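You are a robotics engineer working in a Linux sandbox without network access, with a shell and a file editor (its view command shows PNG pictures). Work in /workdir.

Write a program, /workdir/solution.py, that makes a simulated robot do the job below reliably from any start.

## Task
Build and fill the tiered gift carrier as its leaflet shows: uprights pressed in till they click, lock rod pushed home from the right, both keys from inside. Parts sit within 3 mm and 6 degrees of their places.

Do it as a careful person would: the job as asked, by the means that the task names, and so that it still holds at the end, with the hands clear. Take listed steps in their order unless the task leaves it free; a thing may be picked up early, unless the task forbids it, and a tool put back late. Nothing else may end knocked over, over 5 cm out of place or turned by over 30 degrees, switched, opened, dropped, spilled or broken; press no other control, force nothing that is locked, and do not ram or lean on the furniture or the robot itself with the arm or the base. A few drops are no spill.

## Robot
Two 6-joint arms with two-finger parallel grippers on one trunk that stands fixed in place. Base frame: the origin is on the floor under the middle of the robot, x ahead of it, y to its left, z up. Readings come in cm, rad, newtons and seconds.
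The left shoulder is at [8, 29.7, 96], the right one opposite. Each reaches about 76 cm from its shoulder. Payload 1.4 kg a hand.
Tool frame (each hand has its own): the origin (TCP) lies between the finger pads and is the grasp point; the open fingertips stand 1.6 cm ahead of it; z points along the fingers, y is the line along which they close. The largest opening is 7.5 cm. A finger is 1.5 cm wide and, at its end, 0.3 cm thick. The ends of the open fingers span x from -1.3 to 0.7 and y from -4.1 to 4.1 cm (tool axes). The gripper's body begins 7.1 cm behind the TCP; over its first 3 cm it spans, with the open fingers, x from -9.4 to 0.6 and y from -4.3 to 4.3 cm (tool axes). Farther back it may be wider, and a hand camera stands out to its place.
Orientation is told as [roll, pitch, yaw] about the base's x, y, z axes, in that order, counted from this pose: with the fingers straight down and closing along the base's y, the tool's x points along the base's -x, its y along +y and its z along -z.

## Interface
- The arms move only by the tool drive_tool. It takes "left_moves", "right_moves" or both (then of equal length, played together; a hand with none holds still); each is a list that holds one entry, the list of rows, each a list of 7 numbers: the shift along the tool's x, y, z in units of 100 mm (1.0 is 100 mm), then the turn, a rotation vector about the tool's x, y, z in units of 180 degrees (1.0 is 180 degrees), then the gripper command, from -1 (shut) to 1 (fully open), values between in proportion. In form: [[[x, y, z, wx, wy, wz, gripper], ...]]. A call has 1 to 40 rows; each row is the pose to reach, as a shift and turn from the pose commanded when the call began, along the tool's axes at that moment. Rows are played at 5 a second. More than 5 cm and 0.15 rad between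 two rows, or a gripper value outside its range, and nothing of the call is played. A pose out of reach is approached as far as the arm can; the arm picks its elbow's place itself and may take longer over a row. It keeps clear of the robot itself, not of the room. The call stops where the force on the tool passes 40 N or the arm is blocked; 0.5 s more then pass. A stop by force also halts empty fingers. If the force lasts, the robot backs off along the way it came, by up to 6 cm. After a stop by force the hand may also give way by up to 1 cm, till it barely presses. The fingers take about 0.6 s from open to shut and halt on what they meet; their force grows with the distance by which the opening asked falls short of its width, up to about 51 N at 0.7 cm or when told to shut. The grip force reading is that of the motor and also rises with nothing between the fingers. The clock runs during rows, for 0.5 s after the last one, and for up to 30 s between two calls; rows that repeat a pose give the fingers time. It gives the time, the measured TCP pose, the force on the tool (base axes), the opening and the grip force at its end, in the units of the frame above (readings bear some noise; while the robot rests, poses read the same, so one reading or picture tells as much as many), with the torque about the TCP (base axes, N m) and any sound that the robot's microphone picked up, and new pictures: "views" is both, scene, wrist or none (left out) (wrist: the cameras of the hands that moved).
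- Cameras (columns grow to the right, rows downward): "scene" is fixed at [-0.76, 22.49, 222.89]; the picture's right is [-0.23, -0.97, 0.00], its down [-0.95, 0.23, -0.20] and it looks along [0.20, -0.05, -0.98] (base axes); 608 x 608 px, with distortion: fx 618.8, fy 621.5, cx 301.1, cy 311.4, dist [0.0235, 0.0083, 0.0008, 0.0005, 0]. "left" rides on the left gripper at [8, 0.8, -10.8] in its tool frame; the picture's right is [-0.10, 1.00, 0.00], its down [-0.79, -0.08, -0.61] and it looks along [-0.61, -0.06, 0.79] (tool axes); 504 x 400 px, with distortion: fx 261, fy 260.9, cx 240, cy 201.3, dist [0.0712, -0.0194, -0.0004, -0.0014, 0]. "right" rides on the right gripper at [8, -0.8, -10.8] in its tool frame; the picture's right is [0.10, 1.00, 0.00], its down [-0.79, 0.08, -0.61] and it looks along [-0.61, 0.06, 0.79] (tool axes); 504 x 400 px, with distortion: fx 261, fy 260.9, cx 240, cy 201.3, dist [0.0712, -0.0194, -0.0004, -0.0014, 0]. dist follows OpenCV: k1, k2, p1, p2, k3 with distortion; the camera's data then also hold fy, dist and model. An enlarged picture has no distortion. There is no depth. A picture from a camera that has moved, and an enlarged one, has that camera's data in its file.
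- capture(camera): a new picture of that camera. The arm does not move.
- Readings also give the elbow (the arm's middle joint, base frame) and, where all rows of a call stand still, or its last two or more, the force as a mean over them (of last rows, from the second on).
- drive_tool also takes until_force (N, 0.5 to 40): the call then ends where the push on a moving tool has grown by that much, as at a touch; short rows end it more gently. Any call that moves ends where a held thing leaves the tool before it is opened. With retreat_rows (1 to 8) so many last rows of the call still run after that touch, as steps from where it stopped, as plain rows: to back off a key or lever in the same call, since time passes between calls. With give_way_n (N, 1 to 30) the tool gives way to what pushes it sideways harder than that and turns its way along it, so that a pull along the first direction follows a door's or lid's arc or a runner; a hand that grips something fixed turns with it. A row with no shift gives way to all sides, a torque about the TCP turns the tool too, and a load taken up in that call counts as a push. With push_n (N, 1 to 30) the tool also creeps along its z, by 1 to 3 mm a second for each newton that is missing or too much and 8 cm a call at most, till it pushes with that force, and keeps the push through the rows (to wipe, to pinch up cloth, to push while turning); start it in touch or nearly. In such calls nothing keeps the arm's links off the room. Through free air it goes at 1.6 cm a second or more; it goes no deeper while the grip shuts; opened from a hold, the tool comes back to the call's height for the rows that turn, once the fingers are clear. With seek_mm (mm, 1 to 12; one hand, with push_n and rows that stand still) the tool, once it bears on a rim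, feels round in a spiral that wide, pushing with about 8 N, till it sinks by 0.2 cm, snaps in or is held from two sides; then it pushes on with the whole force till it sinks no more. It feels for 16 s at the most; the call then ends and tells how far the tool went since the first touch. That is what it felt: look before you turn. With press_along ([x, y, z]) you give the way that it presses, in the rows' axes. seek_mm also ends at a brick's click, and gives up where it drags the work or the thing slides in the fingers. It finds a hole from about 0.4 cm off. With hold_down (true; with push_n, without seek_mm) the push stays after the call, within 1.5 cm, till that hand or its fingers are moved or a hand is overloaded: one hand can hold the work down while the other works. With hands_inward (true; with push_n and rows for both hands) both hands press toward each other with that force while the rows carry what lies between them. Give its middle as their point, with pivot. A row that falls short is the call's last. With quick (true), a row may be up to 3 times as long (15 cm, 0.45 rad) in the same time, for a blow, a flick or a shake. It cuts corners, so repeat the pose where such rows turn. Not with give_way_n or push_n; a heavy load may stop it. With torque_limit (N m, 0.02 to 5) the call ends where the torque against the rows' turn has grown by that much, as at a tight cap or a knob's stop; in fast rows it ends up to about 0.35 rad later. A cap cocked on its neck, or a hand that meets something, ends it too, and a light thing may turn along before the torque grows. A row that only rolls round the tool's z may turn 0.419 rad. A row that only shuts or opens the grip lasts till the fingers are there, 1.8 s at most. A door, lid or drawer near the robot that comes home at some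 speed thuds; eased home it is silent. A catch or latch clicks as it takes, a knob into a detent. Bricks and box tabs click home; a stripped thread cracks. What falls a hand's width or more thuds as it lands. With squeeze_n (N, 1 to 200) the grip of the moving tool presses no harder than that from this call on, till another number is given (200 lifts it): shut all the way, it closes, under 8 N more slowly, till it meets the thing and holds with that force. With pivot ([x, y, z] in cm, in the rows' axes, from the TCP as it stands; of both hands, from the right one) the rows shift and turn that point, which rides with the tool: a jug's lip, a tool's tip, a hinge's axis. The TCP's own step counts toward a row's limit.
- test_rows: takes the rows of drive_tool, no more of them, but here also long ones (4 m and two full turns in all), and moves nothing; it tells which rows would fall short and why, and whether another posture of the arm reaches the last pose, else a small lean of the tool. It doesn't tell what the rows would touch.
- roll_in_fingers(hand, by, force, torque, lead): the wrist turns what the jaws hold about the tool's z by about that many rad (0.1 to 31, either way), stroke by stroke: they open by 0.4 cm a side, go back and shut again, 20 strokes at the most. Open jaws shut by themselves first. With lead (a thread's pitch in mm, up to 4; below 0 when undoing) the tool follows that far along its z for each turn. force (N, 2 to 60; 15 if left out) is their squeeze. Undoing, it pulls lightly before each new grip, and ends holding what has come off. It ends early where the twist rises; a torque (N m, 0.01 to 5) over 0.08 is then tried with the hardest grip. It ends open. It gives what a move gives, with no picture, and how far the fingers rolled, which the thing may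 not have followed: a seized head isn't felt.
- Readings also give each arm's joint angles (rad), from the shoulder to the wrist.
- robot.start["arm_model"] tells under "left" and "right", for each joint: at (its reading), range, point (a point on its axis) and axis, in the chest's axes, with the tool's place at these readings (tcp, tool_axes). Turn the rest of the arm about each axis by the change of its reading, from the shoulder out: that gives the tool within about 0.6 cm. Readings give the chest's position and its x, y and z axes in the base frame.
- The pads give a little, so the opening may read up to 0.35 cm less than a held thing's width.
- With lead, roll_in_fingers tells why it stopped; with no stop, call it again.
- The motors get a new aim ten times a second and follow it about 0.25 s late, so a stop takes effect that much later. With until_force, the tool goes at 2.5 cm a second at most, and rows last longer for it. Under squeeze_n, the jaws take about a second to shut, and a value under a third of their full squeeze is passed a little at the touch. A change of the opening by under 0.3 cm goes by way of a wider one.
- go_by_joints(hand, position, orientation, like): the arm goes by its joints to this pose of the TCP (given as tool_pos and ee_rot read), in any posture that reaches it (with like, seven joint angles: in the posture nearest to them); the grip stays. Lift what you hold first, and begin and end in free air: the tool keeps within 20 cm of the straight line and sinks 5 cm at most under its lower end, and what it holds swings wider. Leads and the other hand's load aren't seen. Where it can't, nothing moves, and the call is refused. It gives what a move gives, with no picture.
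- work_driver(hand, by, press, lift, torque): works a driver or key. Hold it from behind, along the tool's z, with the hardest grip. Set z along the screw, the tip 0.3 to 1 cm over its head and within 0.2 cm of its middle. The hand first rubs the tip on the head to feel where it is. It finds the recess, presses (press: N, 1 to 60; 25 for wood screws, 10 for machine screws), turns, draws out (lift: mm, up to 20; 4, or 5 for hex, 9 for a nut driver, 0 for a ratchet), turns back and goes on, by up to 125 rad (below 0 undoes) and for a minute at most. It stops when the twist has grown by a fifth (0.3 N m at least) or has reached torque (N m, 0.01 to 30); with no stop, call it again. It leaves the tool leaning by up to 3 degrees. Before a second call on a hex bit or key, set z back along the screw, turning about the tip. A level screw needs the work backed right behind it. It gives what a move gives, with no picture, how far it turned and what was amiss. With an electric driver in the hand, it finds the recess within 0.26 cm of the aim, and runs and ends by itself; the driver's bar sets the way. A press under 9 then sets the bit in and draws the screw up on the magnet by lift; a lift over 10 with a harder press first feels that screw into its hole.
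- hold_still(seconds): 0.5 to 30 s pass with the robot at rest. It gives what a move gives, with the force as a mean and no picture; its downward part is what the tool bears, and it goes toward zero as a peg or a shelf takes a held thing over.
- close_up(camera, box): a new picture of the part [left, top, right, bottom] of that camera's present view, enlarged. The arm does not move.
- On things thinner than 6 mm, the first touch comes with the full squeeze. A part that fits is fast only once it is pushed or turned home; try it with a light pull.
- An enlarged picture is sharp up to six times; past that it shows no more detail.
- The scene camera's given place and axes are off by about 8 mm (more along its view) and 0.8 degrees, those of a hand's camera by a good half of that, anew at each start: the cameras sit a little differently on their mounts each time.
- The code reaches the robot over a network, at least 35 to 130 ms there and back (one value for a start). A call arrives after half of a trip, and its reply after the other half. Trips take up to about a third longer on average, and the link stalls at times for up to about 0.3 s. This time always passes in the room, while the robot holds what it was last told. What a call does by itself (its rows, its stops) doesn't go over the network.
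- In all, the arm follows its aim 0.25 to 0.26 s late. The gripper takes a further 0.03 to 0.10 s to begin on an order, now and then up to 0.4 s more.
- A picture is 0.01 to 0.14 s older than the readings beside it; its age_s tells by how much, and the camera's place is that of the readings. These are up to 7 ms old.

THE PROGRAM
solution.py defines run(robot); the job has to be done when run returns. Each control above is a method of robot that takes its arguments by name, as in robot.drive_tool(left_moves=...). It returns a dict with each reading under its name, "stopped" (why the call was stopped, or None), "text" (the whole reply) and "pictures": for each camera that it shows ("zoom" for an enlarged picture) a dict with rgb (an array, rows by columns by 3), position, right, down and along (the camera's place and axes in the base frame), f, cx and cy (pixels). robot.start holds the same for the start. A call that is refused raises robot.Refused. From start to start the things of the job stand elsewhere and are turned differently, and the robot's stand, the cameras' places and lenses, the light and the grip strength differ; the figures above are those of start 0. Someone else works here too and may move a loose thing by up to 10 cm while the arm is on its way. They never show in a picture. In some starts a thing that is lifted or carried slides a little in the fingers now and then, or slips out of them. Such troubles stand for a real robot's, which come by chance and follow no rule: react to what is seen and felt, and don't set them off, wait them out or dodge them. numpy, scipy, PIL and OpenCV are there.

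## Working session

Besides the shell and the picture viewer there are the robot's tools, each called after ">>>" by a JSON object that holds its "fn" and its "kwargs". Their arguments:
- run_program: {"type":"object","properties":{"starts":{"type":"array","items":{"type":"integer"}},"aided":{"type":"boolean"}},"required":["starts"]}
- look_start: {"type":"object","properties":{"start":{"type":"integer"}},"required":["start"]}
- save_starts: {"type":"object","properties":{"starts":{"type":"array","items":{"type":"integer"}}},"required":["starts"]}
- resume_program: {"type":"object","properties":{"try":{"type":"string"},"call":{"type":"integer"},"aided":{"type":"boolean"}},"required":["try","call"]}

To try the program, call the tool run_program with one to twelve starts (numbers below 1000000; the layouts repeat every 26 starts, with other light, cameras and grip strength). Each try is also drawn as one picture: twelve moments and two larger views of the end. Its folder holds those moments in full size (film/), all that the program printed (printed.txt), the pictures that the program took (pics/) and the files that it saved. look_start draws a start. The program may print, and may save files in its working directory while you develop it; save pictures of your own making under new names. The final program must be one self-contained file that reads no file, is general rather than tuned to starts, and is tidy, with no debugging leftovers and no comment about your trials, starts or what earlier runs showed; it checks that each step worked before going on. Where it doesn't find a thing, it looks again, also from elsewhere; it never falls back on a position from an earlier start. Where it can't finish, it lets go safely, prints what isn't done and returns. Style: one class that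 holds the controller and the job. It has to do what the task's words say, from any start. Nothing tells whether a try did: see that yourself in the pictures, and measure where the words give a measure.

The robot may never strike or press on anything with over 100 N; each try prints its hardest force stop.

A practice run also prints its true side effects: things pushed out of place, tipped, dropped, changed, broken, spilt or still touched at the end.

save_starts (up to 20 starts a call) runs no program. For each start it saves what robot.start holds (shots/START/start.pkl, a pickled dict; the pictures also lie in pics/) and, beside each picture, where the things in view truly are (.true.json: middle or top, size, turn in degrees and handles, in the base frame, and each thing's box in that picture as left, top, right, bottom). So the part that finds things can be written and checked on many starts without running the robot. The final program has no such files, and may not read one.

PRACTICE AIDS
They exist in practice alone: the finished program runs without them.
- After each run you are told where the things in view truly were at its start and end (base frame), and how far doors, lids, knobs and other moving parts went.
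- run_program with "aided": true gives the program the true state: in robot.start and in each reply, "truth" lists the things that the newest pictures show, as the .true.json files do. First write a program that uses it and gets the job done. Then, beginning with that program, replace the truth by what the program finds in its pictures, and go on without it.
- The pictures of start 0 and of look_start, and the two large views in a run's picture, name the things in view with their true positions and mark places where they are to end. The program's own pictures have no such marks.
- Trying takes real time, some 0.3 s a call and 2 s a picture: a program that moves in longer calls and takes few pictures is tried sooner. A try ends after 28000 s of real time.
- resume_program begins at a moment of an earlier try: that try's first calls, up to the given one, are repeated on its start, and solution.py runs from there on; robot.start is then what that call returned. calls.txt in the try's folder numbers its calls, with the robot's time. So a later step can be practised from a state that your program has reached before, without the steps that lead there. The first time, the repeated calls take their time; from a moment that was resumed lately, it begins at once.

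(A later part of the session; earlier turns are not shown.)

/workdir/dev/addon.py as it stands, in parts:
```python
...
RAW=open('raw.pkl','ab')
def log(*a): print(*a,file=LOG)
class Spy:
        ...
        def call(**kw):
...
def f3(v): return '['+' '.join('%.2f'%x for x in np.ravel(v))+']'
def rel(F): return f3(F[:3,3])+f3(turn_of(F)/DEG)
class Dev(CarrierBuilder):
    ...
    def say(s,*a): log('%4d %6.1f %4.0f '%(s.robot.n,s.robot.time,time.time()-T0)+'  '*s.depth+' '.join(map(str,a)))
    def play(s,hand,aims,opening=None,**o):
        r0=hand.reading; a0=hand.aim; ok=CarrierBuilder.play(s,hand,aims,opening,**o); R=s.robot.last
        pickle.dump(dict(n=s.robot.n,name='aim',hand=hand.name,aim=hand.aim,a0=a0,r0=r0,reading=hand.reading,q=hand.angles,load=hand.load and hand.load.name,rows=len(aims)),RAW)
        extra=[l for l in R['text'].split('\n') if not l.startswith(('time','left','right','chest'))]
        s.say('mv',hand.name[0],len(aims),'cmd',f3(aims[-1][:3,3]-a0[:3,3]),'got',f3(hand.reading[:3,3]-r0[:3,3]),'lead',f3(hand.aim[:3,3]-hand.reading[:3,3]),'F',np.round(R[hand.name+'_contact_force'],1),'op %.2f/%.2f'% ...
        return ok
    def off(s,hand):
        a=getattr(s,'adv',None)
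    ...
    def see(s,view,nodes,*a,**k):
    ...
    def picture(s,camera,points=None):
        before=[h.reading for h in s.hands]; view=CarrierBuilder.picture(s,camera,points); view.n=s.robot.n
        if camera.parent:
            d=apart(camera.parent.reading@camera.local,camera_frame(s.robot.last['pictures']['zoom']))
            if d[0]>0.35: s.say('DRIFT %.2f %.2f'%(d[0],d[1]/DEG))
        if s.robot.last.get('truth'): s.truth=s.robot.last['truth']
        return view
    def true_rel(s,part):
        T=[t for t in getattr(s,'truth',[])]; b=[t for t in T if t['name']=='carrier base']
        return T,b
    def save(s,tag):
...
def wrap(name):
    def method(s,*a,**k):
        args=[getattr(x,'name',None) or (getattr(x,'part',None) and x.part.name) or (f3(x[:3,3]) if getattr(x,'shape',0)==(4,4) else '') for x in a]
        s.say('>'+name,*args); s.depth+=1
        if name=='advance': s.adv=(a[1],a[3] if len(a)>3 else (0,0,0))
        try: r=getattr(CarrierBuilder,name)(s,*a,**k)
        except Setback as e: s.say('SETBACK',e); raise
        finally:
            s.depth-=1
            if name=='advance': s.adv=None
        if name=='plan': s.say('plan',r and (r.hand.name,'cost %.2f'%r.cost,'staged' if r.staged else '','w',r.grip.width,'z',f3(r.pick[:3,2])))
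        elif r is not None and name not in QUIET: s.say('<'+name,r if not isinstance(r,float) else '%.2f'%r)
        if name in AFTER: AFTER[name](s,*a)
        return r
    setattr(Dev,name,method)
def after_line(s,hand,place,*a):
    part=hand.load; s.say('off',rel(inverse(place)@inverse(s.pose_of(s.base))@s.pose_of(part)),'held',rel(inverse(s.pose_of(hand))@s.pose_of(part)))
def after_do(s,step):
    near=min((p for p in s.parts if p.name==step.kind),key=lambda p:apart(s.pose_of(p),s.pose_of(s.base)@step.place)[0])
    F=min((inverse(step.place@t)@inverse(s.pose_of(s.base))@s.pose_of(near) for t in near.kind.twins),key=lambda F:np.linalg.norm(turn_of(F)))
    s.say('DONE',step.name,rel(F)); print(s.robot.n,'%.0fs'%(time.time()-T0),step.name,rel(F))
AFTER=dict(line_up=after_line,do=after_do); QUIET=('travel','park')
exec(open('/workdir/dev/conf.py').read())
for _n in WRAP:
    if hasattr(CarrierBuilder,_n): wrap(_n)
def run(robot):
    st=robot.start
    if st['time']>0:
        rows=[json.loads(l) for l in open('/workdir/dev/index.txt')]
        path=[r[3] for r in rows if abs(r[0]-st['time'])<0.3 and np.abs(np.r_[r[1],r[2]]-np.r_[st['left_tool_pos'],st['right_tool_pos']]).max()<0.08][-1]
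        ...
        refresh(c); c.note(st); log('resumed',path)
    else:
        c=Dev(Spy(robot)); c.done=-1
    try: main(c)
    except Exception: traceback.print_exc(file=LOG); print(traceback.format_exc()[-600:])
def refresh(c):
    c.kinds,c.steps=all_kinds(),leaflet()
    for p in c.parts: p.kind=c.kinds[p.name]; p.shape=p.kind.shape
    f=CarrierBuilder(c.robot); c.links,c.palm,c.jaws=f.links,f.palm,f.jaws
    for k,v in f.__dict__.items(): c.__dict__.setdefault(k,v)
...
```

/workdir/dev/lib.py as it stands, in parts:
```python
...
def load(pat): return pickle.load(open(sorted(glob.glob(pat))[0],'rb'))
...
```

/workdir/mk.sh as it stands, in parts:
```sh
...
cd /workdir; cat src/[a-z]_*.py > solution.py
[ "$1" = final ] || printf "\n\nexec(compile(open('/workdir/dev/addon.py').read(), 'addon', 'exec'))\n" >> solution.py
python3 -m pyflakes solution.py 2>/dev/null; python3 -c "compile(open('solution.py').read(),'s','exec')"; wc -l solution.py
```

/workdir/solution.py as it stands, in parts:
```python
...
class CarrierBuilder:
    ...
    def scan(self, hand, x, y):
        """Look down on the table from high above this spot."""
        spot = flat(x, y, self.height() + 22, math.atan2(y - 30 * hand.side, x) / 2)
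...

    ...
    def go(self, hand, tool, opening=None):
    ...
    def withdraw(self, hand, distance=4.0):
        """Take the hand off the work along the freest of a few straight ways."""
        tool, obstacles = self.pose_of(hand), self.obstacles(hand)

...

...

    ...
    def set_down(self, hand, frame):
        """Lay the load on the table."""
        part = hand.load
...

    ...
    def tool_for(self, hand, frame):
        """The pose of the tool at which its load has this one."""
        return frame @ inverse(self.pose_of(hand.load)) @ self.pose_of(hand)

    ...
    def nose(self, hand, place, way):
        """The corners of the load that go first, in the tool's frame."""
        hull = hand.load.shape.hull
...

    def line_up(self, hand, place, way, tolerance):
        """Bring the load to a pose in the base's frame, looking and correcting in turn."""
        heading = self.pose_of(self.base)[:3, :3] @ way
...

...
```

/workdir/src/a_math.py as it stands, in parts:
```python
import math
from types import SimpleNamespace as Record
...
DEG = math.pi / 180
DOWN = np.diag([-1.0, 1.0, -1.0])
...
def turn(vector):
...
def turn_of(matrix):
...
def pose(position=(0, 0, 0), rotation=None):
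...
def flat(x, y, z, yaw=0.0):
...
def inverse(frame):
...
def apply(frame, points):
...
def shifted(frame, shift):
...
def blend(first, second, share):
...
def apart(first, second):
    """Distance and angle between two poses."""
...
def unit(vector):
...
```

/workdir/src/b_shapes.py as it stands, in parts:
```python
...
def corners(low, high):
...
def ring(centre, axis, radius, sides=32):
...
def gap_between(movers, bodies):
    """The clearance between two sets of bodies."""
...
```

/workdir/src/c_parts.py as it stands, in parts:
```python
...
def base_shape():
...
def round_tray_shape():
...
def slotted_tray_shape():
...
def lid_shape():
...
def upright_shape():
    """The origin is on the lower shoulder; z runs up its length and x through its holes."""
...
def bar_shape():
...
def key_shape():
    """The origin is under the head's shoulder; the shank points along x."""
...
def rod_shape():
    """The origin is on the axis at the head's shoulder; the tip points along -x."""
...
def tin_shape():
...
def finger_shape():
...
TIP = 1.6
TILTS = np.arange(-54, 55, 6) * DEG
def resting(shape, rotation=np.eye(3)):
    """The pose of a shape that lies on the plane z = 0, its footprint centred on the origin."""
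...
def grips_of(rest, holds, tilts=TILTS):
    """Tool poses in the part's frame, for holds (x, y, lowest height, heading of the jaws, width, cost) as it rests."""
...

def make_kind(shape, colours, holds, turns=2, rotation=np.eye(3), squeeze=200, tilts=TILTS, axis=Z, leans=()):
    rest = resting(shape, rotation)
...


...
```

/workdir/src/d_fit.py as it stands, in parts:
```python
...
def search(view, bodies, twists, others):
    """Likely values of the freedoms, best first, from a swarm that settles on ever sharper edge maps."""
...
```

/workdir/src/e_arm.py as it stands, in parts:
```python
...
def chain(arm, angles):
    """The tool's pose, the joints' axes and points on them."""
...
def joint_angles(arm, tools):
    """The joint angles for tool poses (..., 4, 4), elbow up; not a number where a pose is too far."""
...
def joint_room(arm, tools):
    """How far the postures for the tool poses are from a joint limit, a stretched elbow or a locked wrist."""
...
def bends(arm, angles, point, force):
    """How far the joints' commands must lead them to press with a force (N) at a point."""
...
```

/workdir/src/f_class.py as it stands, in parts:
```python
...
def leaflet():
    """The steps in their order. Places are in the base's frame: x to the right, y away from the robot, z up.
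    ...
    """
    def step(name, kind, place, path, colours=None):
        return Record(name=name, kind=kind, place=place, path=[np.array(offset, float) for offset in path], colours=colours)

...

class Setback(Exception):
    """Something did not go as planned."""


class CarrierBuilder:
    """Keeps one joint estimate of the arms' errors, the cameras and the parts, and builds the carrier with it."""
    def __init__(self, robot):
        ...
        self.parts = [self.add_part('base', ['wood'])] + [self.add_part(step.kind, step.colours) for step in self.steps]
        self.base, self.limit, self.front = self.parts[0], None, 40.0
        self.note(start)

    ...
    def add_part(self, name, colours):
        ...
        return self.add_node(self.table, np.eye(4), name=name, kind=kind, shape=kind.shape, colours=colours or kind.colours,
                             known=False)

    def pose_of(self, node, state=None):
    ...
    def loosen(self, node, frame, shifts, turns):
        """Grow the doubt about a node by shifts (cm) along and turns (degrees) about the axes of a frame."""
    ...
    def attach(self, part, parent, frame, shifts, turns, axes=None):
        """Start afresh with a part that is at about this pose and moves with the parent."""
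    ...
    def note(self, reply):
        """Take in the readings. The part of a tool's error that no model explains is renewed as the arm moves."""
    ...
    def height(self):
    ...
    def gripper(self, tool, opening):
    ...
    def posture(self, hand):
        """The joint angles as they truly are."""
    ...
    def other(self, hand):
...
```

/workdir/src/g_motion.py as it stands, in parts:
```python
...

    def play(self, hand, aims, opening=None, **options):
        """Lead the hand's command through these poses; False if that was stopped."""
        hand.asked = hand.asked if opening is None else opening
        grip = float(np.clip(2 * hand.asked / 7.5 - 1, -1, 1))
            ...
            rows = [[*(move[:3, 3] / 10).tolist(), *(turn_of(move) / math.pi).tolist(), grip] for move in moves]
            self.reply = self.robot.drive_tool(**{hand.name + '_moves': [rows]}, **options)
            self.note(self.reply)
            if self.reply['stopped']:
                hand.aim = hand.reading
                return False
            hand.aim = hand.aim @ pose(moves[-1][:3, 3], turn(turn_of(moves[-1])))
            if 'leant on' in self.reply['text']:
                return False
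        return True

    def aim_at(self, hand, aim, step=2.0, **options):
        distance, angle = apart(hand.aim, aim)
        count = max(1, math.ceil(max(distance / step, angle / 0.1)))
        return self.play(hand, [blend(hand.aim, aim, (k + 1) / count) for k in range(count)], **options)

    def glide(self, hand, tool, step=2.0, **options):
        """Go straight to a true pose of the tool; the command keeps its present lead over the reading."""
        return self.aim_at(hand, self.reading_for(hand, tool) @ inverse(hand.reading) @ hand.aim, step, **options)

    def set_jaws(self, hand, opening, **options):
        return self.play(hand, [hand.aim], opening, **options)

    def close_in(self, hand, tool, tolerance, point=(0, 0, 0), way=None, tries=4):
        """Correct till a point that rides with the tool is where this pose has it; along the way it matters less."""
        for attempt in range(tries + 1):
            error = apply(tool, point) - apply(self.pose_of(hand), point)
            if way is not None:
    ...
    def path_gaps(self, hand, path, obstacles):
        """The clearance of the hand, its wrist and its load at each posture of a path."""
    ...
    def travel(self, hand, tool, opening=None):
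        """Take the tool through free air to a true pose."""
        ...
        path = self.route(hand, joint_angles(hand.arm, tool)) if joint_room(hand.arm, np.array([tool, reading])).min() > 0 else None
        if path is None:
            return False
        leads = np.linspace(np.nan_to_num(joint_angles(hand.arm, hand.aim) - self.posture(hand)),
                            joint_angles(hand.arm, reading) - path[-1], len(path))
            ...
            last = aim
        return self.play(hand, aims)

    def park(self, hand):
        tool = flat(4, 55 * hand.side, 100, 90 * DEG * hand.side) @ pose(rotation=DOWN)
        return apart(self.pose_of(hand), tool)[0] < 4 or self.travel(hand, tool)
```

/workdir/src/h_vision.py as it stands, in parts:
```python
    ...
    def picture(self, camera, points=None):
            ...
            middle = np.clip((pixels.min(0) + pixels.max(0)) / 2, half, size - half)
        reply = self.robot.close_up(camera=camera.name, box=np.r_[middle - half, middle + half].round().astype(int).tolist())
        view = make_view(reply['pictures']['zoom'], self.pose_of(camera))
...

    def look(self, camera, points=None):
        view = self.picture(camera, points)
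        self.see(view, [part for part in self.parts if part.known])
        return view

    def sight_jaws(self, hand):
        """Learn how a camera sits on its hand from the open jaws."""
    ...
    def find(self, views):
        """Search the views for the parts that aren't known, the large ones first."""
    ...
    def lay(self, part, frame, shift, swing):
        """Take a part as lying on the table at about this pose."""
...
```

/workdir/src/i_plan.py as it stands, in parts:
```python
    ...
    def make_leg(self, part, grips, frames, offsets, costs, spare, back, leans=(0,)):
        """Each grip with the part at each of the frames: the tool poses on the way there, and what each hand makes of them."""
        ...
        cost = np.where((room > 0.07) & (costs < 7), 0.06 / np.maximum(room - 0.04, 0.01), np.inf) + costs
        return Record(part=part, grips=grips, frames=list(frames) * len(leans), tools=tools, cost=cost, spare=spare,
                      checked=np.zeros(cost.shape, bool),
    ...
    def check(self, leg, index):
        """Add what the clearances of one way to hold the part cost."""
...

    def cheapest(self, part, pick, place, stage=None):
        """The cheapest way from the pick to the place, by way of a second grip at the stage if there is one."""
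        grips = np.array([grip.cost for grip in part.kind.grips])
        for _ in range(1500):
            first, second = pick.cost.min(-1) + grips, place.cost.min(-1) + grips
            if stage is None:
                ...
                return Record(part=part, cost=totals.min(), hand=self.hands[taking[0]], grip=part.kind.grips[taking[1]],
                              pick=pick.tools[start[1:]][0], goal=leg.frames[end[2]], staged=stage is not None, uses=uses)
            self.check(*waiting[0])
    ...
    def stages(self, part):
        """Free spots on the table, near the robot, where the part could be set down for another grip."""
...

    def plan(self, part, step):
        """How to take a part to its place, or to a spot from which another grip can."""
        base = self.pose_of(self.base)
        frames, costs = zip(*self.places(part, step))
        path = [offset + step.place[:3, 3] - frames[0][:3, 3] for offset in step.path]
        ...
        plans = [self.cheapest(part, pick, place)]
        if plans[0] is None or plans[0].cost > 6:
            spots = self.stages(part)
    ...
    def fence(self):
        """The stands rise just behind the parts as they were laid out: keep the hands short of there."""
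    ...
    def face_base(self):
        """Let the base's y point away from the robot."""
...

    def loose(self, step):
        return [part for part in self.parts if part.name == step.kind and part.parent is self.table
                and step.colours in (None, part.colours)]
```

View /workdir/runs/003_start6/leaf4.png

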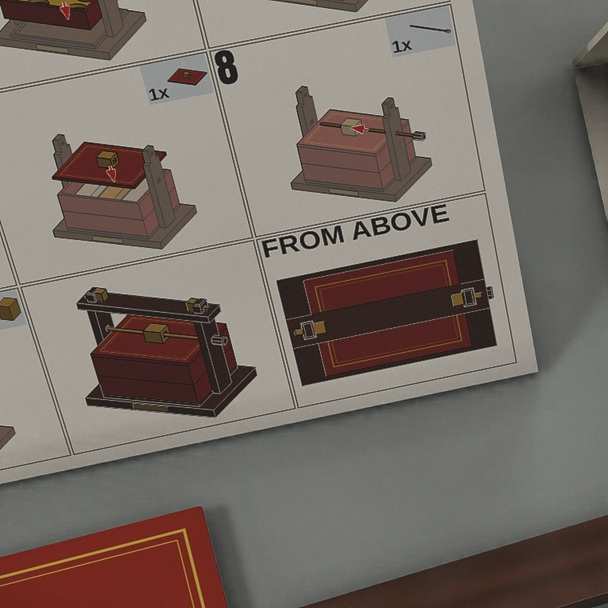

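```bash
cd /workdir && cp -r src tmp/src_v1 && python3 - <<'E'
def sub(p,*pairs):
    s=open(p).read()
    for a,b in zip(pairs[::2],pairs[1::2]):
        assert s.count(a)==1,(p,a,s.count(a)); s=s.replace(a,b)
    open(p,'w').write(s)
open('dev/sub.py','w').write('''def sub(p,*pairs):
    p='/workdir/'+p; s=open(p).read()
    for a,b in zip(pairs[::2],pairs[1::2]):
        assert s.count(a)==1,(p,a,s.count(a)); s=s.replace(a,b)
    open(p,'w').write(s)
''')
s=open('src/c_parts.py').read()
s=s[:s.index('def make_kind')]+'''def make_kind(shape, colours, holds, turns=2, rotation=np.eye(3), squeeze=200, tilts=TILTS, axis=Z, leans=(), pushes=(),
              play=(0.06, 0.5), engaged=0.3):
    """`play` is how far (cm, degrees) a part can move in its place; `engaged`, how near to it the part may be let go."""
    rest = resting(shape, rotation)
    twins = [pose(rotation=turn(axis * 2 * math.pi * k / turns)) for k in range(turns)]
    even = turns > 1 and abs((rotation @ axis)[2]) > 0.9
    return Record(shape=shape, colours=colours, rest=rest, grips=grips_of(rest, holds, tilts), twins=twins, even=even,
                  pushes=grips_of(rest, pushes), squeeze=squeeze, leans=np.r_[0, leans, np.negative(leans)] * DEG,
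                  play=play, engaged=engaged)


def all_kinds():
    along, across = 0.0, math.pi / 2
    walls = [(x, -5.775, 2.7, across, 0.45, 0.02 * x * x) for x in (-4, -2, 0, 2, 4)]
    walls += [(7.775, y, 2.7, along, 0.45, 1.0) for y in (-3.9, 3.9)]
    headings = np.arange(0, 180, 30) * DEG
    return dict(
        base=make_kind(base_shape(), ['wood'], []),
        round=make_kind(round_tray_shape(), ['red', 'gold'], walls),
        slotted=make_kind(slotted_tray_shape(), ['red', 'gold'], walls),
        lid=make_kind(lid_shape(), ['red', 'gold'], [(0, 0, 1.6, across, 2.36, 0), (0, 0, 1.6, along, 2.78, 0)]),
        bar=make_kind(bar_shape(), ['wood'], [(x, 0, 0.12, across, 3.6, 0.015 * x * x) for x in (0, 3, 6, 8, 9.5)]
                      + [(10.03, 0, 0.2, along, 1.33, 2.0)], leans=(5, 10, 15), play=(0.04, 0.3), engaged=0.8),
        upright=make_kind(upright_shape(), ['wood'], [(x, 0, 0.12, across, 3.6, 0.02 * (x + 1.5) ** 2) for x in (-4, -1.5, 1, 3.5)],
                          rotation=turn(Y * math.pi / 2), tilts=np.r_[-48:-20:3, 21:49:3] * DEG, play=(0.03, 0.3), engaged=0.9),
        rod=make_kind(rod_shape(), ['gold', 'wood'], [(9.75, 0, 0.12, across, 1.45, 0), (7.0, 0, 0.1, across, 0.58, 1.0)], 24,
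                      turn(-Y * 1.35 * DEG), axis=X, leans=(7, 14, 21, 28), play=(0.08, 0.3), engaged=0.6,
                      pushes=[(11.3, 0, 0.1, heading, 0, 0) for heading in (along, across)]),
        finger=make_kind(finger_shape(), None, [(0, y, 1.25, along, 2.97, 0.05 * y * y) for y in (0, 2)], squeeze=25,
                         play=(0.06, 1), engaged=0.5),
        tin=make_kind(tin_shape(), None, [(0, 0, floor, along, 4.18, cost) for floor, cost in ((1.35, 0), (1.65, 0.4))], 24,
                      squeeze=25, engaged=0.5),
        key=make_kind(key_shape(), ['gold'], [(-1.05, 0, 0.4, across, 1.4, 0), (-1.04, 0, 0.8, along, 1.16, 0.5)], 1, squeeze=25,
                      play=(0.06, 2), engaged=0.2, pushes=[(-2.3, 0, 0.55, heading, 0, 0) for heading in headings]))
'''
open('src/c_parts.py','w').write(s)

s=open('src/f_class.py').read()
s=s[:s.index('    def step(name')]+'''    steps = []

    def add(name, kind, place, path, support=None, colours=None):
        steps.append(Record(name=name, kind=kind, place=place, path=[np.array(offset, float) for offset in path],
                            support=support, colours=colours, part=None, seat=None, done=False))
        return steps[-1]

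    def lowered(*heights):
        return [Z * height for height in heights]

    sides = (('left', -1), ('right', 1))
    uprights = [add(f'{name} upright', 'upright', flat(8.7 * side, 0, 1.8), lowered(3.0, 1.55)) for name, side in sides]
    lower = add('round-welled tray', 'round', flat(0, 0, 1.8), lowered(19.0, 17.4, 1.0))
    for depth, y in (('back', 1), ('front', -1)):
        for name, side in sides:
            add(f'{depth} {name} tin', 'tin', flat(3.6 * side, 2.6 * y, 2.8), lowered(5.0, 1.1), lower,
                ['blue' if side == y else 'green'])
    upper = add('slotted tray', 'slotted', flat(0, 0, 5.7), lowered(15.1, 13.5, 1.0), lower)
    for name, x, colours in (('left', -4.6, ['white']), ('right', 4.6, ['white']), ('middle', 0, ['orange', 'gold'])):
        add(f'{name} tea finger', 'finger', flat(x, 0, 6.7), lowered(5.0, 1.1), upper, colours)
    add('lid', 'lid', flat(0, 0, 9.6), lowered(11.2, 9.6, 1.0), upper)
    add('lock rod', 'rod', flat(9.15, 0, 11.9), [X * 21.2, X * 19.9, X * 12.0, X * 2.5])
    add('handle bar', 'bar', flat(0, 0, 16.52), lowered(4.6, 3.2))
    for (name, side), upright in zip(sides, uprights):
        add(f'{name} key', 'key', flat(8.1 * side, 0, 17.72, math.pi * (side < 0)),
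            [(-2.6 * side, 0, 1.6), (-2.4 * side, 0, 0.06)], upright)
    return steps
'''+s[s.index('\n\nclass Setback'):]
open('src/f_class.py','w').write(s)
sub('src/f_class.py',"self.base, self.limit, self.front = self.parts[0], None, 40.0","self.base, self.limit, self.front, self.clicks = self.parts[0], None, 40.0, 0",
"""                             known=False)""","""                             known=False, failed=[])""")

sub('src/g_motion.py','''    def play(self, hand, aims, opening=None, **options):
        """Lead the hand's command through these poses; False if that was stopped."""
''','''    def call(self, control, **arguments):
        try:
            return getattr(self.robot, control)(**arguments)
        except self.robot.Refused as refusal:
            raise Setback(f'the robot refused: {refusal}') from None

    def play(self, hand, aims, opening=None, **options):
        """Lead the hand's command through these poses."""
''','''            self.reply = self.robot.drive_tool(**{hand.name + '_moves': [rows]}, **options)
            self.note(self.reply)
            if self.reply['stopped']:
                hand.aim = hand.reading
                return False
            hand.aim = hand.aim @ pose(moves[-1][:3, 3], turn(turn_of(moves[-1])))
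            if 'leant on' in self.reply['text']:
                return False
        return True
''','''            reply = self.call('drive_tool', **{hand.name + '_moves': [rows]}, **options)
            self.note(reply)
            self.clicks += any(sound in str(reply.get('heard')) for sound in ('snap', 'click'))
            hand.aim = hand.reading if reply['stopped'] else hand.aim @ pose(moves[-1][:3, 3], turn(turn_of(moves[-1])))
            if reply['stopped'] or 'leant on' in reply['text']:
                raise Setback(reply['stopped'] or 'the arm touched something')
''',"        return self.play(hand, [blend(","        self.play(hand, [blend(",
"        return self.aim_at(hand, self.reading_for","        self.aim_at(hand, self.reading_for",
"        return self.play(hand, [hand.aim], opening","        self.play(hand, [hand.aim], opening",
"""        for attempt in range(tries + 1):
""","""        for _ in range(tries):
""","""                return True
            if attempt == tries or apart(hand.aim, hand.reading)[0] > 2.5 or not self.glide(hand, tool):
                return False
""","""                return
            if apart(hand.aim, hand.reading)[0] > 2.5:
                raise Setback('the hand is held back')
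            self.glide(hand, tool)
""","""        if path is None:
            return False
""","""        if path is None:
            raise Setback('the way is not free')
""","        return self.play(hand, aims)\n","        self.play(hand, aims)\n",
"        return apart(self.pose_of(hand), tool)[0] < 4 or self.travel(hand, tool)\n","        if apart(self.pose_of(hand), tool)[0] > 4:\n            self.travel(hand, tool)\n")

sub('src/h_vision.py',"self.robot.close_up(camera=","self.call('close_up', camera=",
'''    def look(self, camera, points=None):
        view = self.picture(camera, points)
        self.see(view, [part for part in self.parts if part.known])
        return view
''','''    def known(self):
        return [part for part in self.parts if part.known]

    def look(self, camera, points=None, suspect=None, shifts=0.5, turns=7):
        """Take a picture and learn from it. If the suspect fits clearly better once it may have shifted, follow it."""
        view, before = self.picture(camera, points), (self.state.copy(), self.doubt.copy())
        self.see(view, self.known())
        if suspect and suspect.amount and suspect.match < 0.85:
            steady, scores = (self.state, self.doubt), [(part.match, part.amount) for part in self.known()]
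            (self.state, self.doubt), match = before, suspect.match
            self.loosen(suspect, pose(apply(self.pose_of(suspect), suspect.shape.middle)), shifts, turns)
            self.see(view, self.known())
            if suspect.match < match + 0.1:
                self.state, self.doubt = steady
                for part, score in zip(self.known(), scores):
                    part.match, part.amount = score
        return view
''',"        return view\n\n    def sight_jaws","        return view\n\n    def sight_jaws")

sub('src/i_plan.py',"""        return Record(part=part, grips=grips,""","""        return Record(part=part, grips=grips,""",
'''    def cheapest(self, part, pick, place, stage=None):
        """The cheapest way from the pick to the place, by way of a second grip at the stage if there is one."""
        grips = np.array([grip.cost for grip in part.kind.grips])
        for _ in range(1500):
''','''    def grip_costs(self, part, grips):
        """For each hand and grip; those like one that has failed cost more."""
        costs = np.array([[grip.cost for grip in grips]] * 2)
        for hand, tool in part.failed:
            costs[int(hand is self.hands[1])] += [2.0 * math.exp(-(apart(tool, grip.tool)[1] / 0.25) ** 2) for grip in grips]
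        return costs

    def best_of(self, leg, costs):
        """The cheapest way to do a single leg: the hand, its pose and the part's."""
        for _ in range(1500):
            totals = leg.cost + costs[..., None]
            index = np.unravel_index(totals.argmin(), totals.shape)
            if not np.isfinite(totals[index]):
                break
            if leg.checked[index]:
                return self.hands[index[0]], leg.tools[index[1:]][0], leg.frames[index[2]]
            self.check(leg, index)
        raise Setback('no hand gets there')

    def cheapest(self, part, pick, place, stage=None):
        """The cheapest way from the pick to the place, by way of a second grip at the stage if there is one."""
        grips = self.grip_costs(part, part.kind.grips)
        for _ in range(5000):
''',", staged=stage is not None, uses=uses)",", staged=stage is not None)",
"    def plan(self, part, step):","    def plan(self, part, step, patient=True):",
"""        base = self.pose_of(self.base)
        frames, costs""","""        base = self.site(step)
        frames, costs""",
"if plans[0] is None or plans[0].cost > 6:","if plans[0] is None or plans[0].cost > 6 and patient:",
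'''    def loose(self, step):
        return [part for part in self.parts if part.name == step.kind and part.parent is self.table
                and step.colours in (None, part.colours)]
''','''    def site(self, step):
        """The base's frame, as the part that bears this step's part has it."""
        return self.pose_of(step.support.part) @ inverse(step.support.seat) if step.support else self.pose_of(self.base)

    def choose(self, step, patient):
        """The best plan among the loose parts that would do for a step."""
        parts = [part for part in self.known() if part.name == step.kind and step.colours in (None, part.colours)
                 and not any(other.part is part for other in self.steps)]
        astray = [part for part in parts if part.parent is self.base]
        plans = [plan for plan in (self.plan(part, step, patient) for part in astray or parts) if plan]
        if not plans:
            raise Setback('no hand can take it there' if parts else 'it is not found')
        return min(plans, key=lambda plan: plan.cost)
''')
E
cat > src/j_job.py <<'E'

    # ------------------------------------------------------------ keeping track of the parts

    def lost(self):
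        return [part for part in self.parts if not part.known]

    def around(self, part, margin=3.0):
        return apply(self.pose_of(part), corners(part.shape.hull.min(0) - margin, part.shape.hull.max(0) + margin))

    def review(self, views):
        """Forget the loose parts that the views don't show where they were, and search them for all that is lost."""
        for view in views:
            self.see(view, self.known())
            for part in self.known():
                if part.parent is self.table and part is not self.base and part.amount > 15 and part.match < 0.35:
                    part.known = False
        self.find(views)

    def overview(self):
        for hand in self.hands:
            self.park(hand)
        if self.base.known:
            for _ in range(2):
                self.look(self.scene, self.around(self.base, 12), self.base, (4, 4, 0), (0, 0, 12))
        self.review([self.picture(self.scene, ring((45, y, self.height()), Z, 30)) for y in (-42, 0, 42)])

    def scan(self, x, y):
        """Look down on the table from high above this spot."""
        hand = self.hands[int(y < 0)]
        spot = flat(x, y, self.height() + 22, math.atan2(y - 30 * hand.side, x) / 2)
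        tools = np.array([spot @ pose(rotation=turn(-Y * tilt * DEG) @ DOWN) for tilt in range(0, 41, 10)])
        with suppress(Setback):
            self.park(self.other(hand))
            self.travel(hand, tools[np.minimum(joint_room(hand.arm, tools), 0.1).argmax()], 7.5)
            self.review([self.picture(hand.camera)])

    def search_table(self):
        """Look for the lost parts from ever farther off the places where they were seen last."""
        spots = [(x, y) for x in (30, 46) for y in (-52, -36, -20, -6, 6, 20, 36, 52)]
        while spots and self.lost():
            last = self.pose_of(self.lost()[0])[:2, 3]
            spots.sort(key=lambda spot: np.linalg.norm(last - spot))
            self.scan(*spots.pop(0))

    def survey(self):
        for hand in self.hands:
            self.sight_jaws(hand)
        self.overview()
        self.fence()
        for y in (-30, -5, 30, 5):
            self.scan(38, y)
        self.search_table()
        if not self.base.known:
            raise Setback('the base is not found')
        self.face_base()
        self.fence()

    # ------------------------------------------------------------ taking and letting go

    def take(self, plan):
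        part, hand, grip = plan.part, plan.hand, plan.grip
        planned = self.pose_of(part)
        hold = inverse(planned) @ plan.pick
        self.park(self.other(hand))
        self.travel(hand, plan.pick @ pose(-5 * Z), min(7.5, grip.width + 1.0))
        self.loosen(part, pose(apply(planned, part.shape.middle)), (0.2, 0.2, 0), (0, 0, 2))
        self.review([self.picture(hand.camera)])
        for back in (2.0, 0.0):
            if part.known:
                self.look(hand.camera, self.around(part), part, (0.5, 0.5, 0), (0, 0, 7))
                part.known = part.match > 0.5
            if not part.known or apart(planned @ hold, self.pose_of(part) @ hold)[0] > 1.5:
                raise Setback('it has been moved')
            if gap_between(self.gripper(self.pose_of(part) @ hold, hand.opening), self.obstacles(hand, part)) < 0:
                raise Setback('something lies in the way')
            self.glide(hand, self.pose_of(part) @ hold @ pose(-back * Z), 1.0)
        self.close_in(hand, self.pose_of(part) @ hold, 0.12, TIP * Z)
        self.set_jaws(hand, 0.0, squeeze_n=part.kind.squeeze)
        tool = self.pose_of(hand)
        self.attach(part, hand, tool @ inverse(hold), (0.15, 0.06, 0.15), (1.5, 3, 1.5), tool)
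        hand.load, hand.width = part, grip.width
        self.check_grip(hand)
        self.glide(hand, shifted(tool, 3 * Z), 1.0)
        self.check_load(hand)

    def holds(self, hand):
        return hand.load is not None and hand.opening > max(0.15, hand.width - 0.6)

    def check_grip(self, hand):
        if not self.holds(hand) or hand.opening > hand.width + 0.4:
            raise Setback('it is not held as it should be')

    def check_load(self, hand):
        """Make sure of the load, and of how it sits in the jaws."""
        self.check_grip(hand)
        self.look(hand.camera, self.around(hand.load), hand.load)
        if hand.load.match < 0.4:
            raise Setback('it has shifted in the jaws')

    def withdraw(self, hand, distance=4.0):
        """Take the hand off the work along the freest of a few straight ways."""
        tool, obstacles = self.pose_of(hand), self.obstacles(hand)

        def worth(way):
            tools = np.array([shifted(tool, way * distance * share) for share in (0.12, 0.25, 0.5, 0.75, 1)])
            gaps = [gap_between(self.gripper(other, hand.opening), obstacles) for other in tools]
            return min(gaps) + 0.05 * sum(gaps) - (joint_room(hand.arm, tools).min() < 0.02)

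        self.glide(hand, shifted(tool, distance * max((-tool[:3, 2], Z, unit(Z - tool[:3, 2])), key=worth)), 1.0)

    def let_go(self, hand, parent, frame):
        part, hand.load = hand.load, None
        self.attach(part, parent, frame, 0.15, 1.5)
        self.set_jaws(hand, hand.width + 0.7)
        self.withdraw(hand)

    def set_down(self, hand, frame):
        """Lay the load on the table."""
        part = hand.load
        self.travel(hand, self.tool_for(hand, shifted(frame, 2.5 * Z)))
        self.look(hand.camera, None, part)
        self.advance(hand, self.tool_for(hand, shifted(frame, -0.1 * Z)), -Z, enough=0.8)
        self.let_go(hand, self.table, frame)
        self.lay(part, frame, 0.3, 3)
        self.look(hand.camera, self.around(part), part, (0.7, 0.7, 0), (0, 0, 10))

    def put_away(self, hand):
        """Lay the load on any free spot that this grip allows."""
        part = hand.load
        grip = Record(tool=inverse(self.pose_of(part)) @ self.pose_of(hand), width=hand.width)
        leg = self.make_leg(part, [grip], self.stages(part), [Z * 2.5], 0.0, 0.4, 4.0)
        self.set_down(hand, self.best_of(leg, np.array([[0 if other is hand else np.inf] for other in self.hands]))[2])

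    def recover(self):
        """After a setback: free the hands and find out where everything is."""
        for hand in self.hands:
            with suppress(Setback):
                self.aim_at(hand, hand.reading)
                if hand.load and not self.holds(hand):
                    hand.load.known, hand.load = False, None
                    self.set_jaws(hand, hand.width + 0.7)
                if self.path_gaps(hand, [self.posture(hand)], self.obstacles(hand))[0] < 1.5:
                    self.withdraw(hand)
        self.overview()
        for hand in self.hands:
            if hand.load:
                self.put_away(hand)
        self.search_table()

    # ------------------------------------------------------------ fitting a part

    def tool_for(self, hand, frame):
        """The pose of the tool at which its load has this one."""
        return frame @ inverse(self.pose_of(hand.load)) @ self.pose_of(hand)

    def advance(self, hand, tool, way, point=(0, 0, 0), slack=0.15, enough=0.3, press=1.0):
        """Go on to a pose in moves that keep a point on its line; tell whether less than `enough` of the way is left.

        The command leads by `press` at the most. Where the hand is held back, it slides about under that light push.
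        """
        def way_left():
            return (apply(tool, point) - apply(self.pose_of(hand), point)) @ way

        start = left = least = way_left()
        aside = np.linalg.svd(way[None])[2][1:]
        lead, stalls = 0.0, 0
        while left > slack and stalls < (2 if left < enough else 12) and apart(hand.aim, hand.reading)[0] < 2.0:
            stride = min(left, 3.0, 0.35 + start - left) if lead < 0.4 else min(left, 0.35, press - lead)
            offset = 0.04 * stalls * (stalls > 2) * np.array([math.cos(1.9 * stalls), math.sin(1.9 * stalls)]) @ aside
            self.glide(hand, shifted(tool, offset - way * (left - stride)), 0.8)
            gain, left = left - way_left(), way_left()
            lead = max(0.0, lead + stride - gain) * (0.6 if gain > 0.25 else 1)
            stalls, least = (0, left) if left < least - 0.2 else (stalls + 1, least)
        if lead > 0.5:
            self.aim_at(hand, shifted(hand.aim, -way * (lead - 0.3)))
        return left < enough

    def nose(self, hand, place, way):
        """The corners of the load that go first, in the tool's frame."""
        hull = hand.load.shape.hull
        depths = hull @ (place[:3, :3].T @ way)
        return apply(inverse(self.pose_of(hand)) @ self.pose_of(hand.load), hull[depths > depths.max() - 0.6])

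    def check_carrier(self):
        """The last picture must have shown the carrier where it is thought to be."""
        parts = [part for part in self.known() if part is self.base or part.parent is self.base]
        if sum((part.match - 0.45) * part.amount for part in parts) < -3:
            raise Setback('the carrier has moved')

    def line_up(self, hand, step, place, way, tolerance):
        """Bring the load to a pose in the base's frame, looking and correcting in turn."""
        for _ in range(3):
            nose, tool = self.nose(hand, place, way), self.tool_for(hand, self.site(step) @ place)
            self.close_in(hand, tool, tolerance, nose.mean(0), self.site(step)[:3, :3] @ way)
            self.check_grip(hand)
            spot = apply(self.pose_of(hand), nose)
            focus = corners(spot.min(0) - 5, spot.max(0) + 5)
            self.look(self.scene, focus, self.base, (0.5, 0.5, 0), (0, 0, 3))
            self.look(hand.camera, focus, hand.load)
            self.check_carrier()
            change = apply(self.tool_for(hand, self.site(step) @ place), nose) - apply(tool, nose)
            if np.linalg.norm(change, axis=1).max() < 1.5 * tolerance:
                return

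    def snap_in(self, hand, point, clicks, most=30):
        """Press down at a point that rides with the tool, ever harder, till there is another click; then ease off."""
        start, free = hand.reading, hand.aim
        for _ in range(most // 3):
            if self.clicks == clicks:
                upright = pose(apply(hand.reading, point)) @ pose(rotation=start[:3, :3]) @ pose(-point)
                lead = joint_angles(hand.arm, hand.aim) + bends(hand.arm, hand.angles, apply(hand.reading, point), -3 * Z)
                lead += 0.5 * (joint_angles(hand.arm, upright) - joint_angles(hand.arm, hand.reading))
                self.aim_at(hand, chain(hand.arm, lead)[0], 0.6)
        self.aim_at(hand, hand.reading @ inverse(start) @ shifted(free, 0.4 * Z), 1.0)

    def shaken(self, hand):
        """After a touch, the base may have moved on the table, the parts in their places and the load in the jaws."""
        self.loosen(self.base, self.pose_of(self.base), (0.15, 0.15, 0), (0, 0, 0.7))
        for step in self.steps:
            if step.done and step.kind in ('round', 'slotted', 'lid'):
                self.loosen(step.part, self.pose_of(step.part), (0.03, 0.03, 0), (0, 0, 0.2))
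        if hand.load:
            self.loosen(hand.load, self.pose_of(hand), (0.1, 0.02, 0.1), (0.3, 2, 0.3))

    def pass_gate(self, hand, step, gate, goal, way):
        """Line the load up at a gate and take it on to the next."""
        for _ in range(4):
            self.line_up(hand, step, gate, way, 0.15)
            site, start, clicks = self.site(step), hand.aim, self.clicks
            point, pressed = self.nose(hand, goal, way).mean(0), step.kind == 'upright'
            through = self.advance(hand, self.tool_for(hand, site @ goal), site[:3, :3] @ way, point,
                                   0.45 if pressed else 0.15, hand.load.kind.engaged)
            if through and pressed:
                self.snap_in(hand, point, clicks)
                through = self.clicks > clicks
            self.shaken(hand)
            if through:
                return
            self.aim_at(hand, start, 0.8)
        raise Setback('it does not go in')

    def insert(self, plan, step):
        hand, part, path = plan.hand, plan.part, plan.path
        way = unit(path[-1][:3, 3] - path[-2][:3, 3])
        if apart(self.pose_of(part), self.site(step) @ path[-2])[0] > 4.5:
            self.travel(hand, self.tool_for(hand, self.site(step) @ path[0]))
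            self.shaken(hand)
            self.check_load(hand)
            self.line_up(hand, step, path[0], way, 0.4)
            gates = path[1:]
        else:
            gates = path[-2:]
        try:
            for gate, goal in zip(gates, gates[1:]):
                self.pass_gate(hand, step, gate, goal, way)
        except Setback:
            self.back_out(hand, step, path)
            raise
        step.seat = min((step.place @ twin for twin in part.kind.twins), key=lambda place: apart(place, path[-1])[1])
        step.part = part
        self.let_go(hand, self.base, self.site(step) @ (path[-1] if step.kind == 'key' else step.seat))

    def back_out(self, hand, step, path):
        """Take the load out again by the way it came."""
        if self.holds(hand):
            here = apart(self.pose_of(hand.load), self.site(step) @ path[-1])[0]
            for gate in path[-2::-1]:
                if apart(gate, path[-1])[0] > here:
                    self.glide(hand, self.tool_for(hand, self.site(step) @ gate), 0.8)

    def misfit(self, step):
        """How far a part is from its place, along its own axes, and by what angle its axis is off."""
        error = inverse(self.site(step) @ step.seat) @ self.pose_of(step.part)
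        axis = X if step.kind == 'rod' else Z
        angle = math.acos(min(1.0, axis @ error[:3, :3] @ axis)) if len(step.part.kind.twins) > 2 else apart(error, np.eye(4))[1]
        return apply(error, step.part.shape.middle) - step.part.shape.middle, angle

    def push_home(self, step):
        """Push a part to its stop with the tips of the shut jaws."""
        part, site = step.part, self.site(step)
        way = site[:3, :3] @ unit(-step.path[-1] * (1, 1, 0))
        frames = [site @ step.place @ twin for twin in part.kind.twins]
        leg = self.make_leg(part, part.kind.pushes, frames, [0.3 * way, -2 * way, 2 * Z - 2 * way], 0.0, 0.0, 0.0)
        hand, tool, frame = self.best_of(leg, self.grip_costs(part, part.kind.pushes) + [[0.5 * (apart(self.pose_of(hand), site)[0] > 40)] for hand in self.hands])
        hold = inverse(frame) @ tool
        self.park(self.other(hand))
        self.travel(hand, shifted(tool, 2 * Z - 2 * way), 0.0)
        for beyond in (0.15, 0.3, 0.5, None):
            self.loosen(part, pose(apply(self.pose_of(part), part.shape.middle), self.pose_of(part)[:3, :3]), (0.3, 0, 0), 0)
            self.look(hand.camera, self.around(part), part, 0.3, 4)
            self.look(self.scene, self.around(part))
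            home = self.site(step) @ inverse(site) @ frame
            short = (home[:3, 3] - self.pose_of(part)[:3, 3]) @ way
            if beyond is None or beyond > 0.15 and short < 0.1:
                break
            self.close_in(hand, shifted(home @ hold, -way * (short + 0.6)), 0.15, TIP * Z, way)
            start = hand.aim
            self.advance(hand, shifted(home @ hold, way * beyond), way, TIP * Z, 0.03, 0.5, 0.8)
            self.aim_at(hand, start, 0.8)
            self.attach(part, self.base, self.site(step) @ step.seat, 0.08, 1.0)
            self.shaken(hand)
        self.withdraw(hand)

    def confirm(self, step):
        """See that a part sits in its place; one that doesn't counts as loose again."""
        part, seat = step.part, self.site(step) @ step.seat
        hand = min(self.hands, key=lambda hand: apart(self.pose_of(hand), seat)[0])
        shown = support = 0.0
        for camera in (hand.camera, self.scene):
            self.look(camera, self.around(part), part)
            shown, support = shown + part.amount, support + part.amount * part.match
        offset, angle = self.misfit(step)
        if support < 0.45 * shown or np.linalg.norm(offset) > 0.4 or angle > 5 * DEG:
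            step.part, part.known = None, support >= 0.45 * shown
            raise Setback('it does not sit in its place')
        shift, swing = part.kind.play
        self.attach(part, self.base, self.site(step) @ step.seat, (shift, shift, 0.03), (0.2, 0.2, swing))
        step.done = True

    # ------------------------------------------------------------ the job

    def attempt(self, step):
        for number in range(4):
            if step.part is None:
                plan = self.choose(step, number == 0)
                try:
                    self.take(plan)
                    self.set_down(plan.hand, plan.goal) if plan.staged else self.insert(plan, step)
                except Setback:
                    plan.part.failed.append((plan.hand, plan.grip.tool))
                    raise
        if step.part is None:
            raise Setback('no grip serves')
        if step.part.kind.pushes:
            self.push_home(step)
        self.confirm(step)

    def do(self, step):
        for number in range(8):
            try:
                if number or self.lost():
                    self.recover()
                return self.attempt(step)
            except Setback as trouble:
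                print(f'{step.name}: {trouble}')
        raise Setback(f'the {step.name} could not be fitted')

    def finish(self):
        """Leave the hands empty and clear of the work."""
        for _ in range(3):
            with suppress(Setback):
                if any(hand.load for hand in self.hands):
                    self.recover()
                for hand in self.hands:
                    self.park(hand)
                return

    def build(self):
        try:
            self.survey()
            for step in self.steps:
                self.do(step)
        except Setback as trouble:
            print(f'Stopped: {trouble}')
        self.finish()
        missing = [step.name for step in self.steps if not step.done]
        print('Not done: ' + ', '.join(missing) if missing else 'The carrier is built.')


def run(robot):
    CarrierBuilder(robot).build()
E
sed -i 's/^import math$/import math\nfrom contextlib import suppress/' src/a_math.py
python3 - <<'E'
exec(open('/workdir/dev/sub.py').read())
sub('dev/addon.py',"""        r0=hand.reading; a0=hand.aim; ok=CarrierBuilder.play(s,hand,aims,opening,**o); R=s.robot.last
""","""        r0=hand.reading; a0=hand.aim
        try: CarrierBuilder.play(s,hand,aims,opening,**o)
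        finally: s.report(hand,aims,o,r0,a0)
    def report(s,hand,aims,o,r0,a0):
        R=s.robot.arm
""","""s.off(hand))
        return ok
""","""s.off(hand))
""","""def after_line(s,hand,place,*a):
    part=hand.load; s.say('off',rel(inverse(place)@inverse(s.pose_of(s.base))@s.pose_of(part)),""","""def after_line(s,hand,step,place,*a):
    part=hand.load; s.say('off',rel(inverse(place)@inverse(s.site(step))@s.pose_of(part)),""",
"""    c.kinds,c.steps=all_kinds(),leaflet()
    for p in c.parts: p.kind=c.kinds[p.name]; p.shape=p.kind.shape
    f=""","""    c.kinds,old,c.steps=all_kinds(),c.steps,leaflet()
    for p in c.parts: p.kind=c.kinds[p.name]; p.shape=p.kind.shape
    for k,(a,b) in enumerate(zip(c.steps,old)):
        if hasattr(b,'part'): a.part,a.seat,a.done=b.part,b.seat,b.done
        elif k<c.done:
            a.part=min((p for p in c.parts if p.name==a.kind),key=lambda p:apart(c.pose_of(p),c.pose_of(c.base)@a.place)[0]); a.done=True
            a.seat=min((a.place@t for t in a.part.kind.twins),key=lambda F:apart(c.pose_of(c.base)@F,c.pose_of(a.part))[1])
            c.attach(a.part,c.base,c.pose_of(c.base)@a.seat,0.05,0.3)
    f=""","""def after_do(s,step):
    near=min((p for p in s.parts if p.name==step.kind),key=lambda p:apart(s.pose_of(p),s.pose_of(s.base)@step.place)[0])
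    F=min((inverse(step.place@t)@inverse(s.pose_of(s.base))@s.pose_of(near) for t in near.kind.twins),key=lambda F:np.linalg.norm(turn_of(F)))
    s.say('DONE',step.name,rel(F)); print(s.robot.n,'%.0fs'%(time.time()-T0),step.name,rel(F))
""","""def after_do(s,step):
    s.say('DONE',step.name,getattr(s,'mis','[]'))
def misfit(s,step):
    o,a=CarrierBuilder.misfit(s,step); s.mis=f3(o)+'%.1f'%(a/DEG); s.say('misfit',s.mis); return o,a
Dev.misfit=misfit
_print=print
def print(*a): log(*a)
""","print(traceback.format_exc()[-600:])","_print(traceback.format_exc()[-400:])",
"""        if name=='plan': s.say('plan',""","""        if name=='choose': s.say('plan',""")
E
cat > dev/conf.py <<'E'
WRAP='survey overview scan take choose withdraw let_go set_down put_away advance snap_in line_up insert do park travel recover push_home confirm back_out search_table attempt finish'.split()
STOP=16
def main(c):
    try:
        if c.done<0: c.survey(); c.done=0; c.save('survey')
        while c.done<min(STOP,len(c.steps)):
            c.do(c.steps[c.done]); c.done+=1; c.save('s%d'%c.done)
    except Setback as e: _print('Stopped',e)
    c.finish()
    _print('done',c.done)
E
cat > sm <<'E'
#!/bin/bash
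# sm run : one line a step (V=1), else only the troubles
for r in $(ls -d /workdir/runs/$1*); do python3 - $r <<'PY'
import sys,re,os
out=[];adv=None;V=os.environ.get('V');n=0;w=[0,0,0];T=0
for l in open(sys.argv[1]+'/log.txt'):
    w=l.split()
    if not w or not w[0].isdigit():
        if 'Error' in l: out.append('\n'+l.strip()[:150])
        continue
    n=int(w[0]); t=' '.join(w[3:]); T=w[2]
    if t.startswith('>do'): out.append('\n%d %s:'%(n,t[4:]))
    elif t.startswith('plan'): out.append('NOPLAN' if 'None' in t else re.sub(r"plan \('(.)\w+', 'cost ([\d.]+)', '(\w?)\w*', 'w', ([\d.]+).*",r"\1\2\3/w\4",t))
    elif t.startswith('>advance'): adv=n
    elif t.startswith('<advance'): out.append('a%d%s'%(n-adv,'' if w[4]=='True' else 'FAIL'))
    elif t.startswith('SETBACK'):
        if not out or not out[-1].startswith('!%d'%n): out.append('!%d %s!'%(n,t[8:90]))
    elif t.startswith('DONE'): out.append('= '+re.sub(r'(?<!\d)0\.','.',t[t.index('['):]))
    elif t.startswith(('>push','>observe','>recover','>put_away','>set_down','>scan','NOTE')): out.append(t.split()[0] if not t.startswith('NOTE') else t)
    if 'heard' in t: out.append('~'+re.search(r'heard: (\w+)',t).group(1))
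L=' '.join(out).split('\n')
def odd(l): return '!' in l or 'FAIL' in l or 'Error' in l or 'NOTE' in l or 'thud' in l or re.search(r' a\d\d',l) or l.count('>scan')>4
print('==',os.path.basename(sys.argv[1]),'calls',n,'real',T,'done',sum(' = ' in l for l in L))
for l in L:
    if l.strip() and (V or odd(l)): print(l[:int(os.environ.get('W',420))])
PY
done
E
./mk.sh; ls runs/018*/ck*
```

```text
1707 solution.py
runs/018_start1/ck_0392_s11.pkl
runs/018_start1/ck_0432_s12.pkl
runs/018_start1/ck_0504_s13.pkl
runs/018_start1/ck_0533_s14.pkl
runs/018_start1/ck_0558_s15.pkl
runs/018_start1/ck_0585_s16.pkl
```

>>> {"fn": "resume_program", "kwargs": {"try": "018_start1", "call": 432, "aided": true}}

```text
start 1: the program crashed; ended at 673 s after 0 calls; force stops 0; side effects: none; picture: runs/019_start1/film.png
truly, at the start (base frame, cm): carrier base middle [45.4, -11.0, 75.2], turned -87.0 degrees; round-welled tray middle [43.4, 13.0, 76.2], turned -87.0 degrees; slotted tray middle [45.7, -32.9, 76.2], turned 1.0 degrees; little tea tin middle [44.9, 29.5, 75.3], turned -175.0 degrees; little tea tin middle [39.8, 39.4, 75.3], turned -145.0 degrees; little tea tin middle [32.3, 14.2, 75.3], turned -136.0 degrees; little tea tin middle [65.3, 34.8, 75.3], turned -110.0 degrees; wrapped tea finger middle [44.3, -49.9, 75.1], turned -156.0 degrees; wrapped tea finger middle [45.4, -60.3, 75.1], turned -60.0 degrees; wrapped tea finger middle [51.8, -48.3, 75.1], turned -8.0 degrees; carrier lid middle [59.1, 15.5, 75.7], turned -82.0 degrees; lock rod middle [59.7, -37.0, 74.5], turned -86.0 degrees; carrier handle bar middle [59.5, -8.3, 74.6], turned -89.0 degrees; brass handle key middle [36.8, -43.0, 74.8], turned -28.0 degrees; brass handle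 key middle [29.1, -47.7, 74.8], turned -33.0 degrees; carrier upright middle [31.6, -1.3, 74.6], turned -83.0 degrees
truly, at the end (base frame, cm): carrier base middle [45.3, -11.0, 75.2], turned -87.0 degrees; round-welled tray middle [45.3, -10.9, 78.1], turned -87.0 degrees; slotted tray middle [45.4, -10.9, 82.0], turned 93.0 degrees; carrier lid middle [45.3, -11.0, 85.4], turned -87.0 degrees; lock rod middle [59.7, -37.0, 74.5], turned -86.0 degrees; carrier handle bar middle [59.5, -8.3, 74.6], turned -89.0 degrees; brass handle key middle [36.8, -43.0, 74.8], turned -28.0 degrees; brass handle key middle [29.1, -47.7, 74.8], turned -33.0 degrees; carrier upright middle [44.8, -2.3, 84.0], turned 93.0 degrees; carrier upright middle [45.8, -19.6, 84.0], turned 93.0 degrees; leaflet middle [75.1, -34.0, 87.3], turned 90.0 degrees; leaflet middle [80.0, 10.3, 87.3], turned -92.0 degrees
truly, parts that move: tea cake box left front ear turns from 90 (shut) to 0 (open) degrees: -0 at the start, -0 to -0 on the way, -0 at the end
Traceback (most recent call last):
  File "addon", line 95, in run
  File "addon", line 7, in log
TypeError: print() got an unexpected keyword argument 'file'
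```

```bash
cd /workdir && sed -i "s/^def log(\*a): print(\*a,file=LOG)/_print=print\ndef log(*a): _print(*a,file=LOG)/" dev/addon.py && python3 - <<'E'
p='/workdir/dev/addon.py'; s=open(p).read(); i=s.rindex('_print=print\n'); s=s[:i]+s[i+len('_print=print\n'):]; open(p,'w').write(s)
E
grep -n "_print" dev/addon.py | cut -c1-100
```

```text
3:np.set_printoptions(precision=2,suppress=True,linewidth=190)
4:_lib=open('/workdir/dev/lib.py').read().split('\n',2)[2]; exec(_lib); np.set_printoptions(precisio
7:_print=print
8:def log(*a): _print(*a,file=LOG)
99:    except Exception: traceback.print_exc(file=LOG); _print(traceback.format_exc()[-400:])
```

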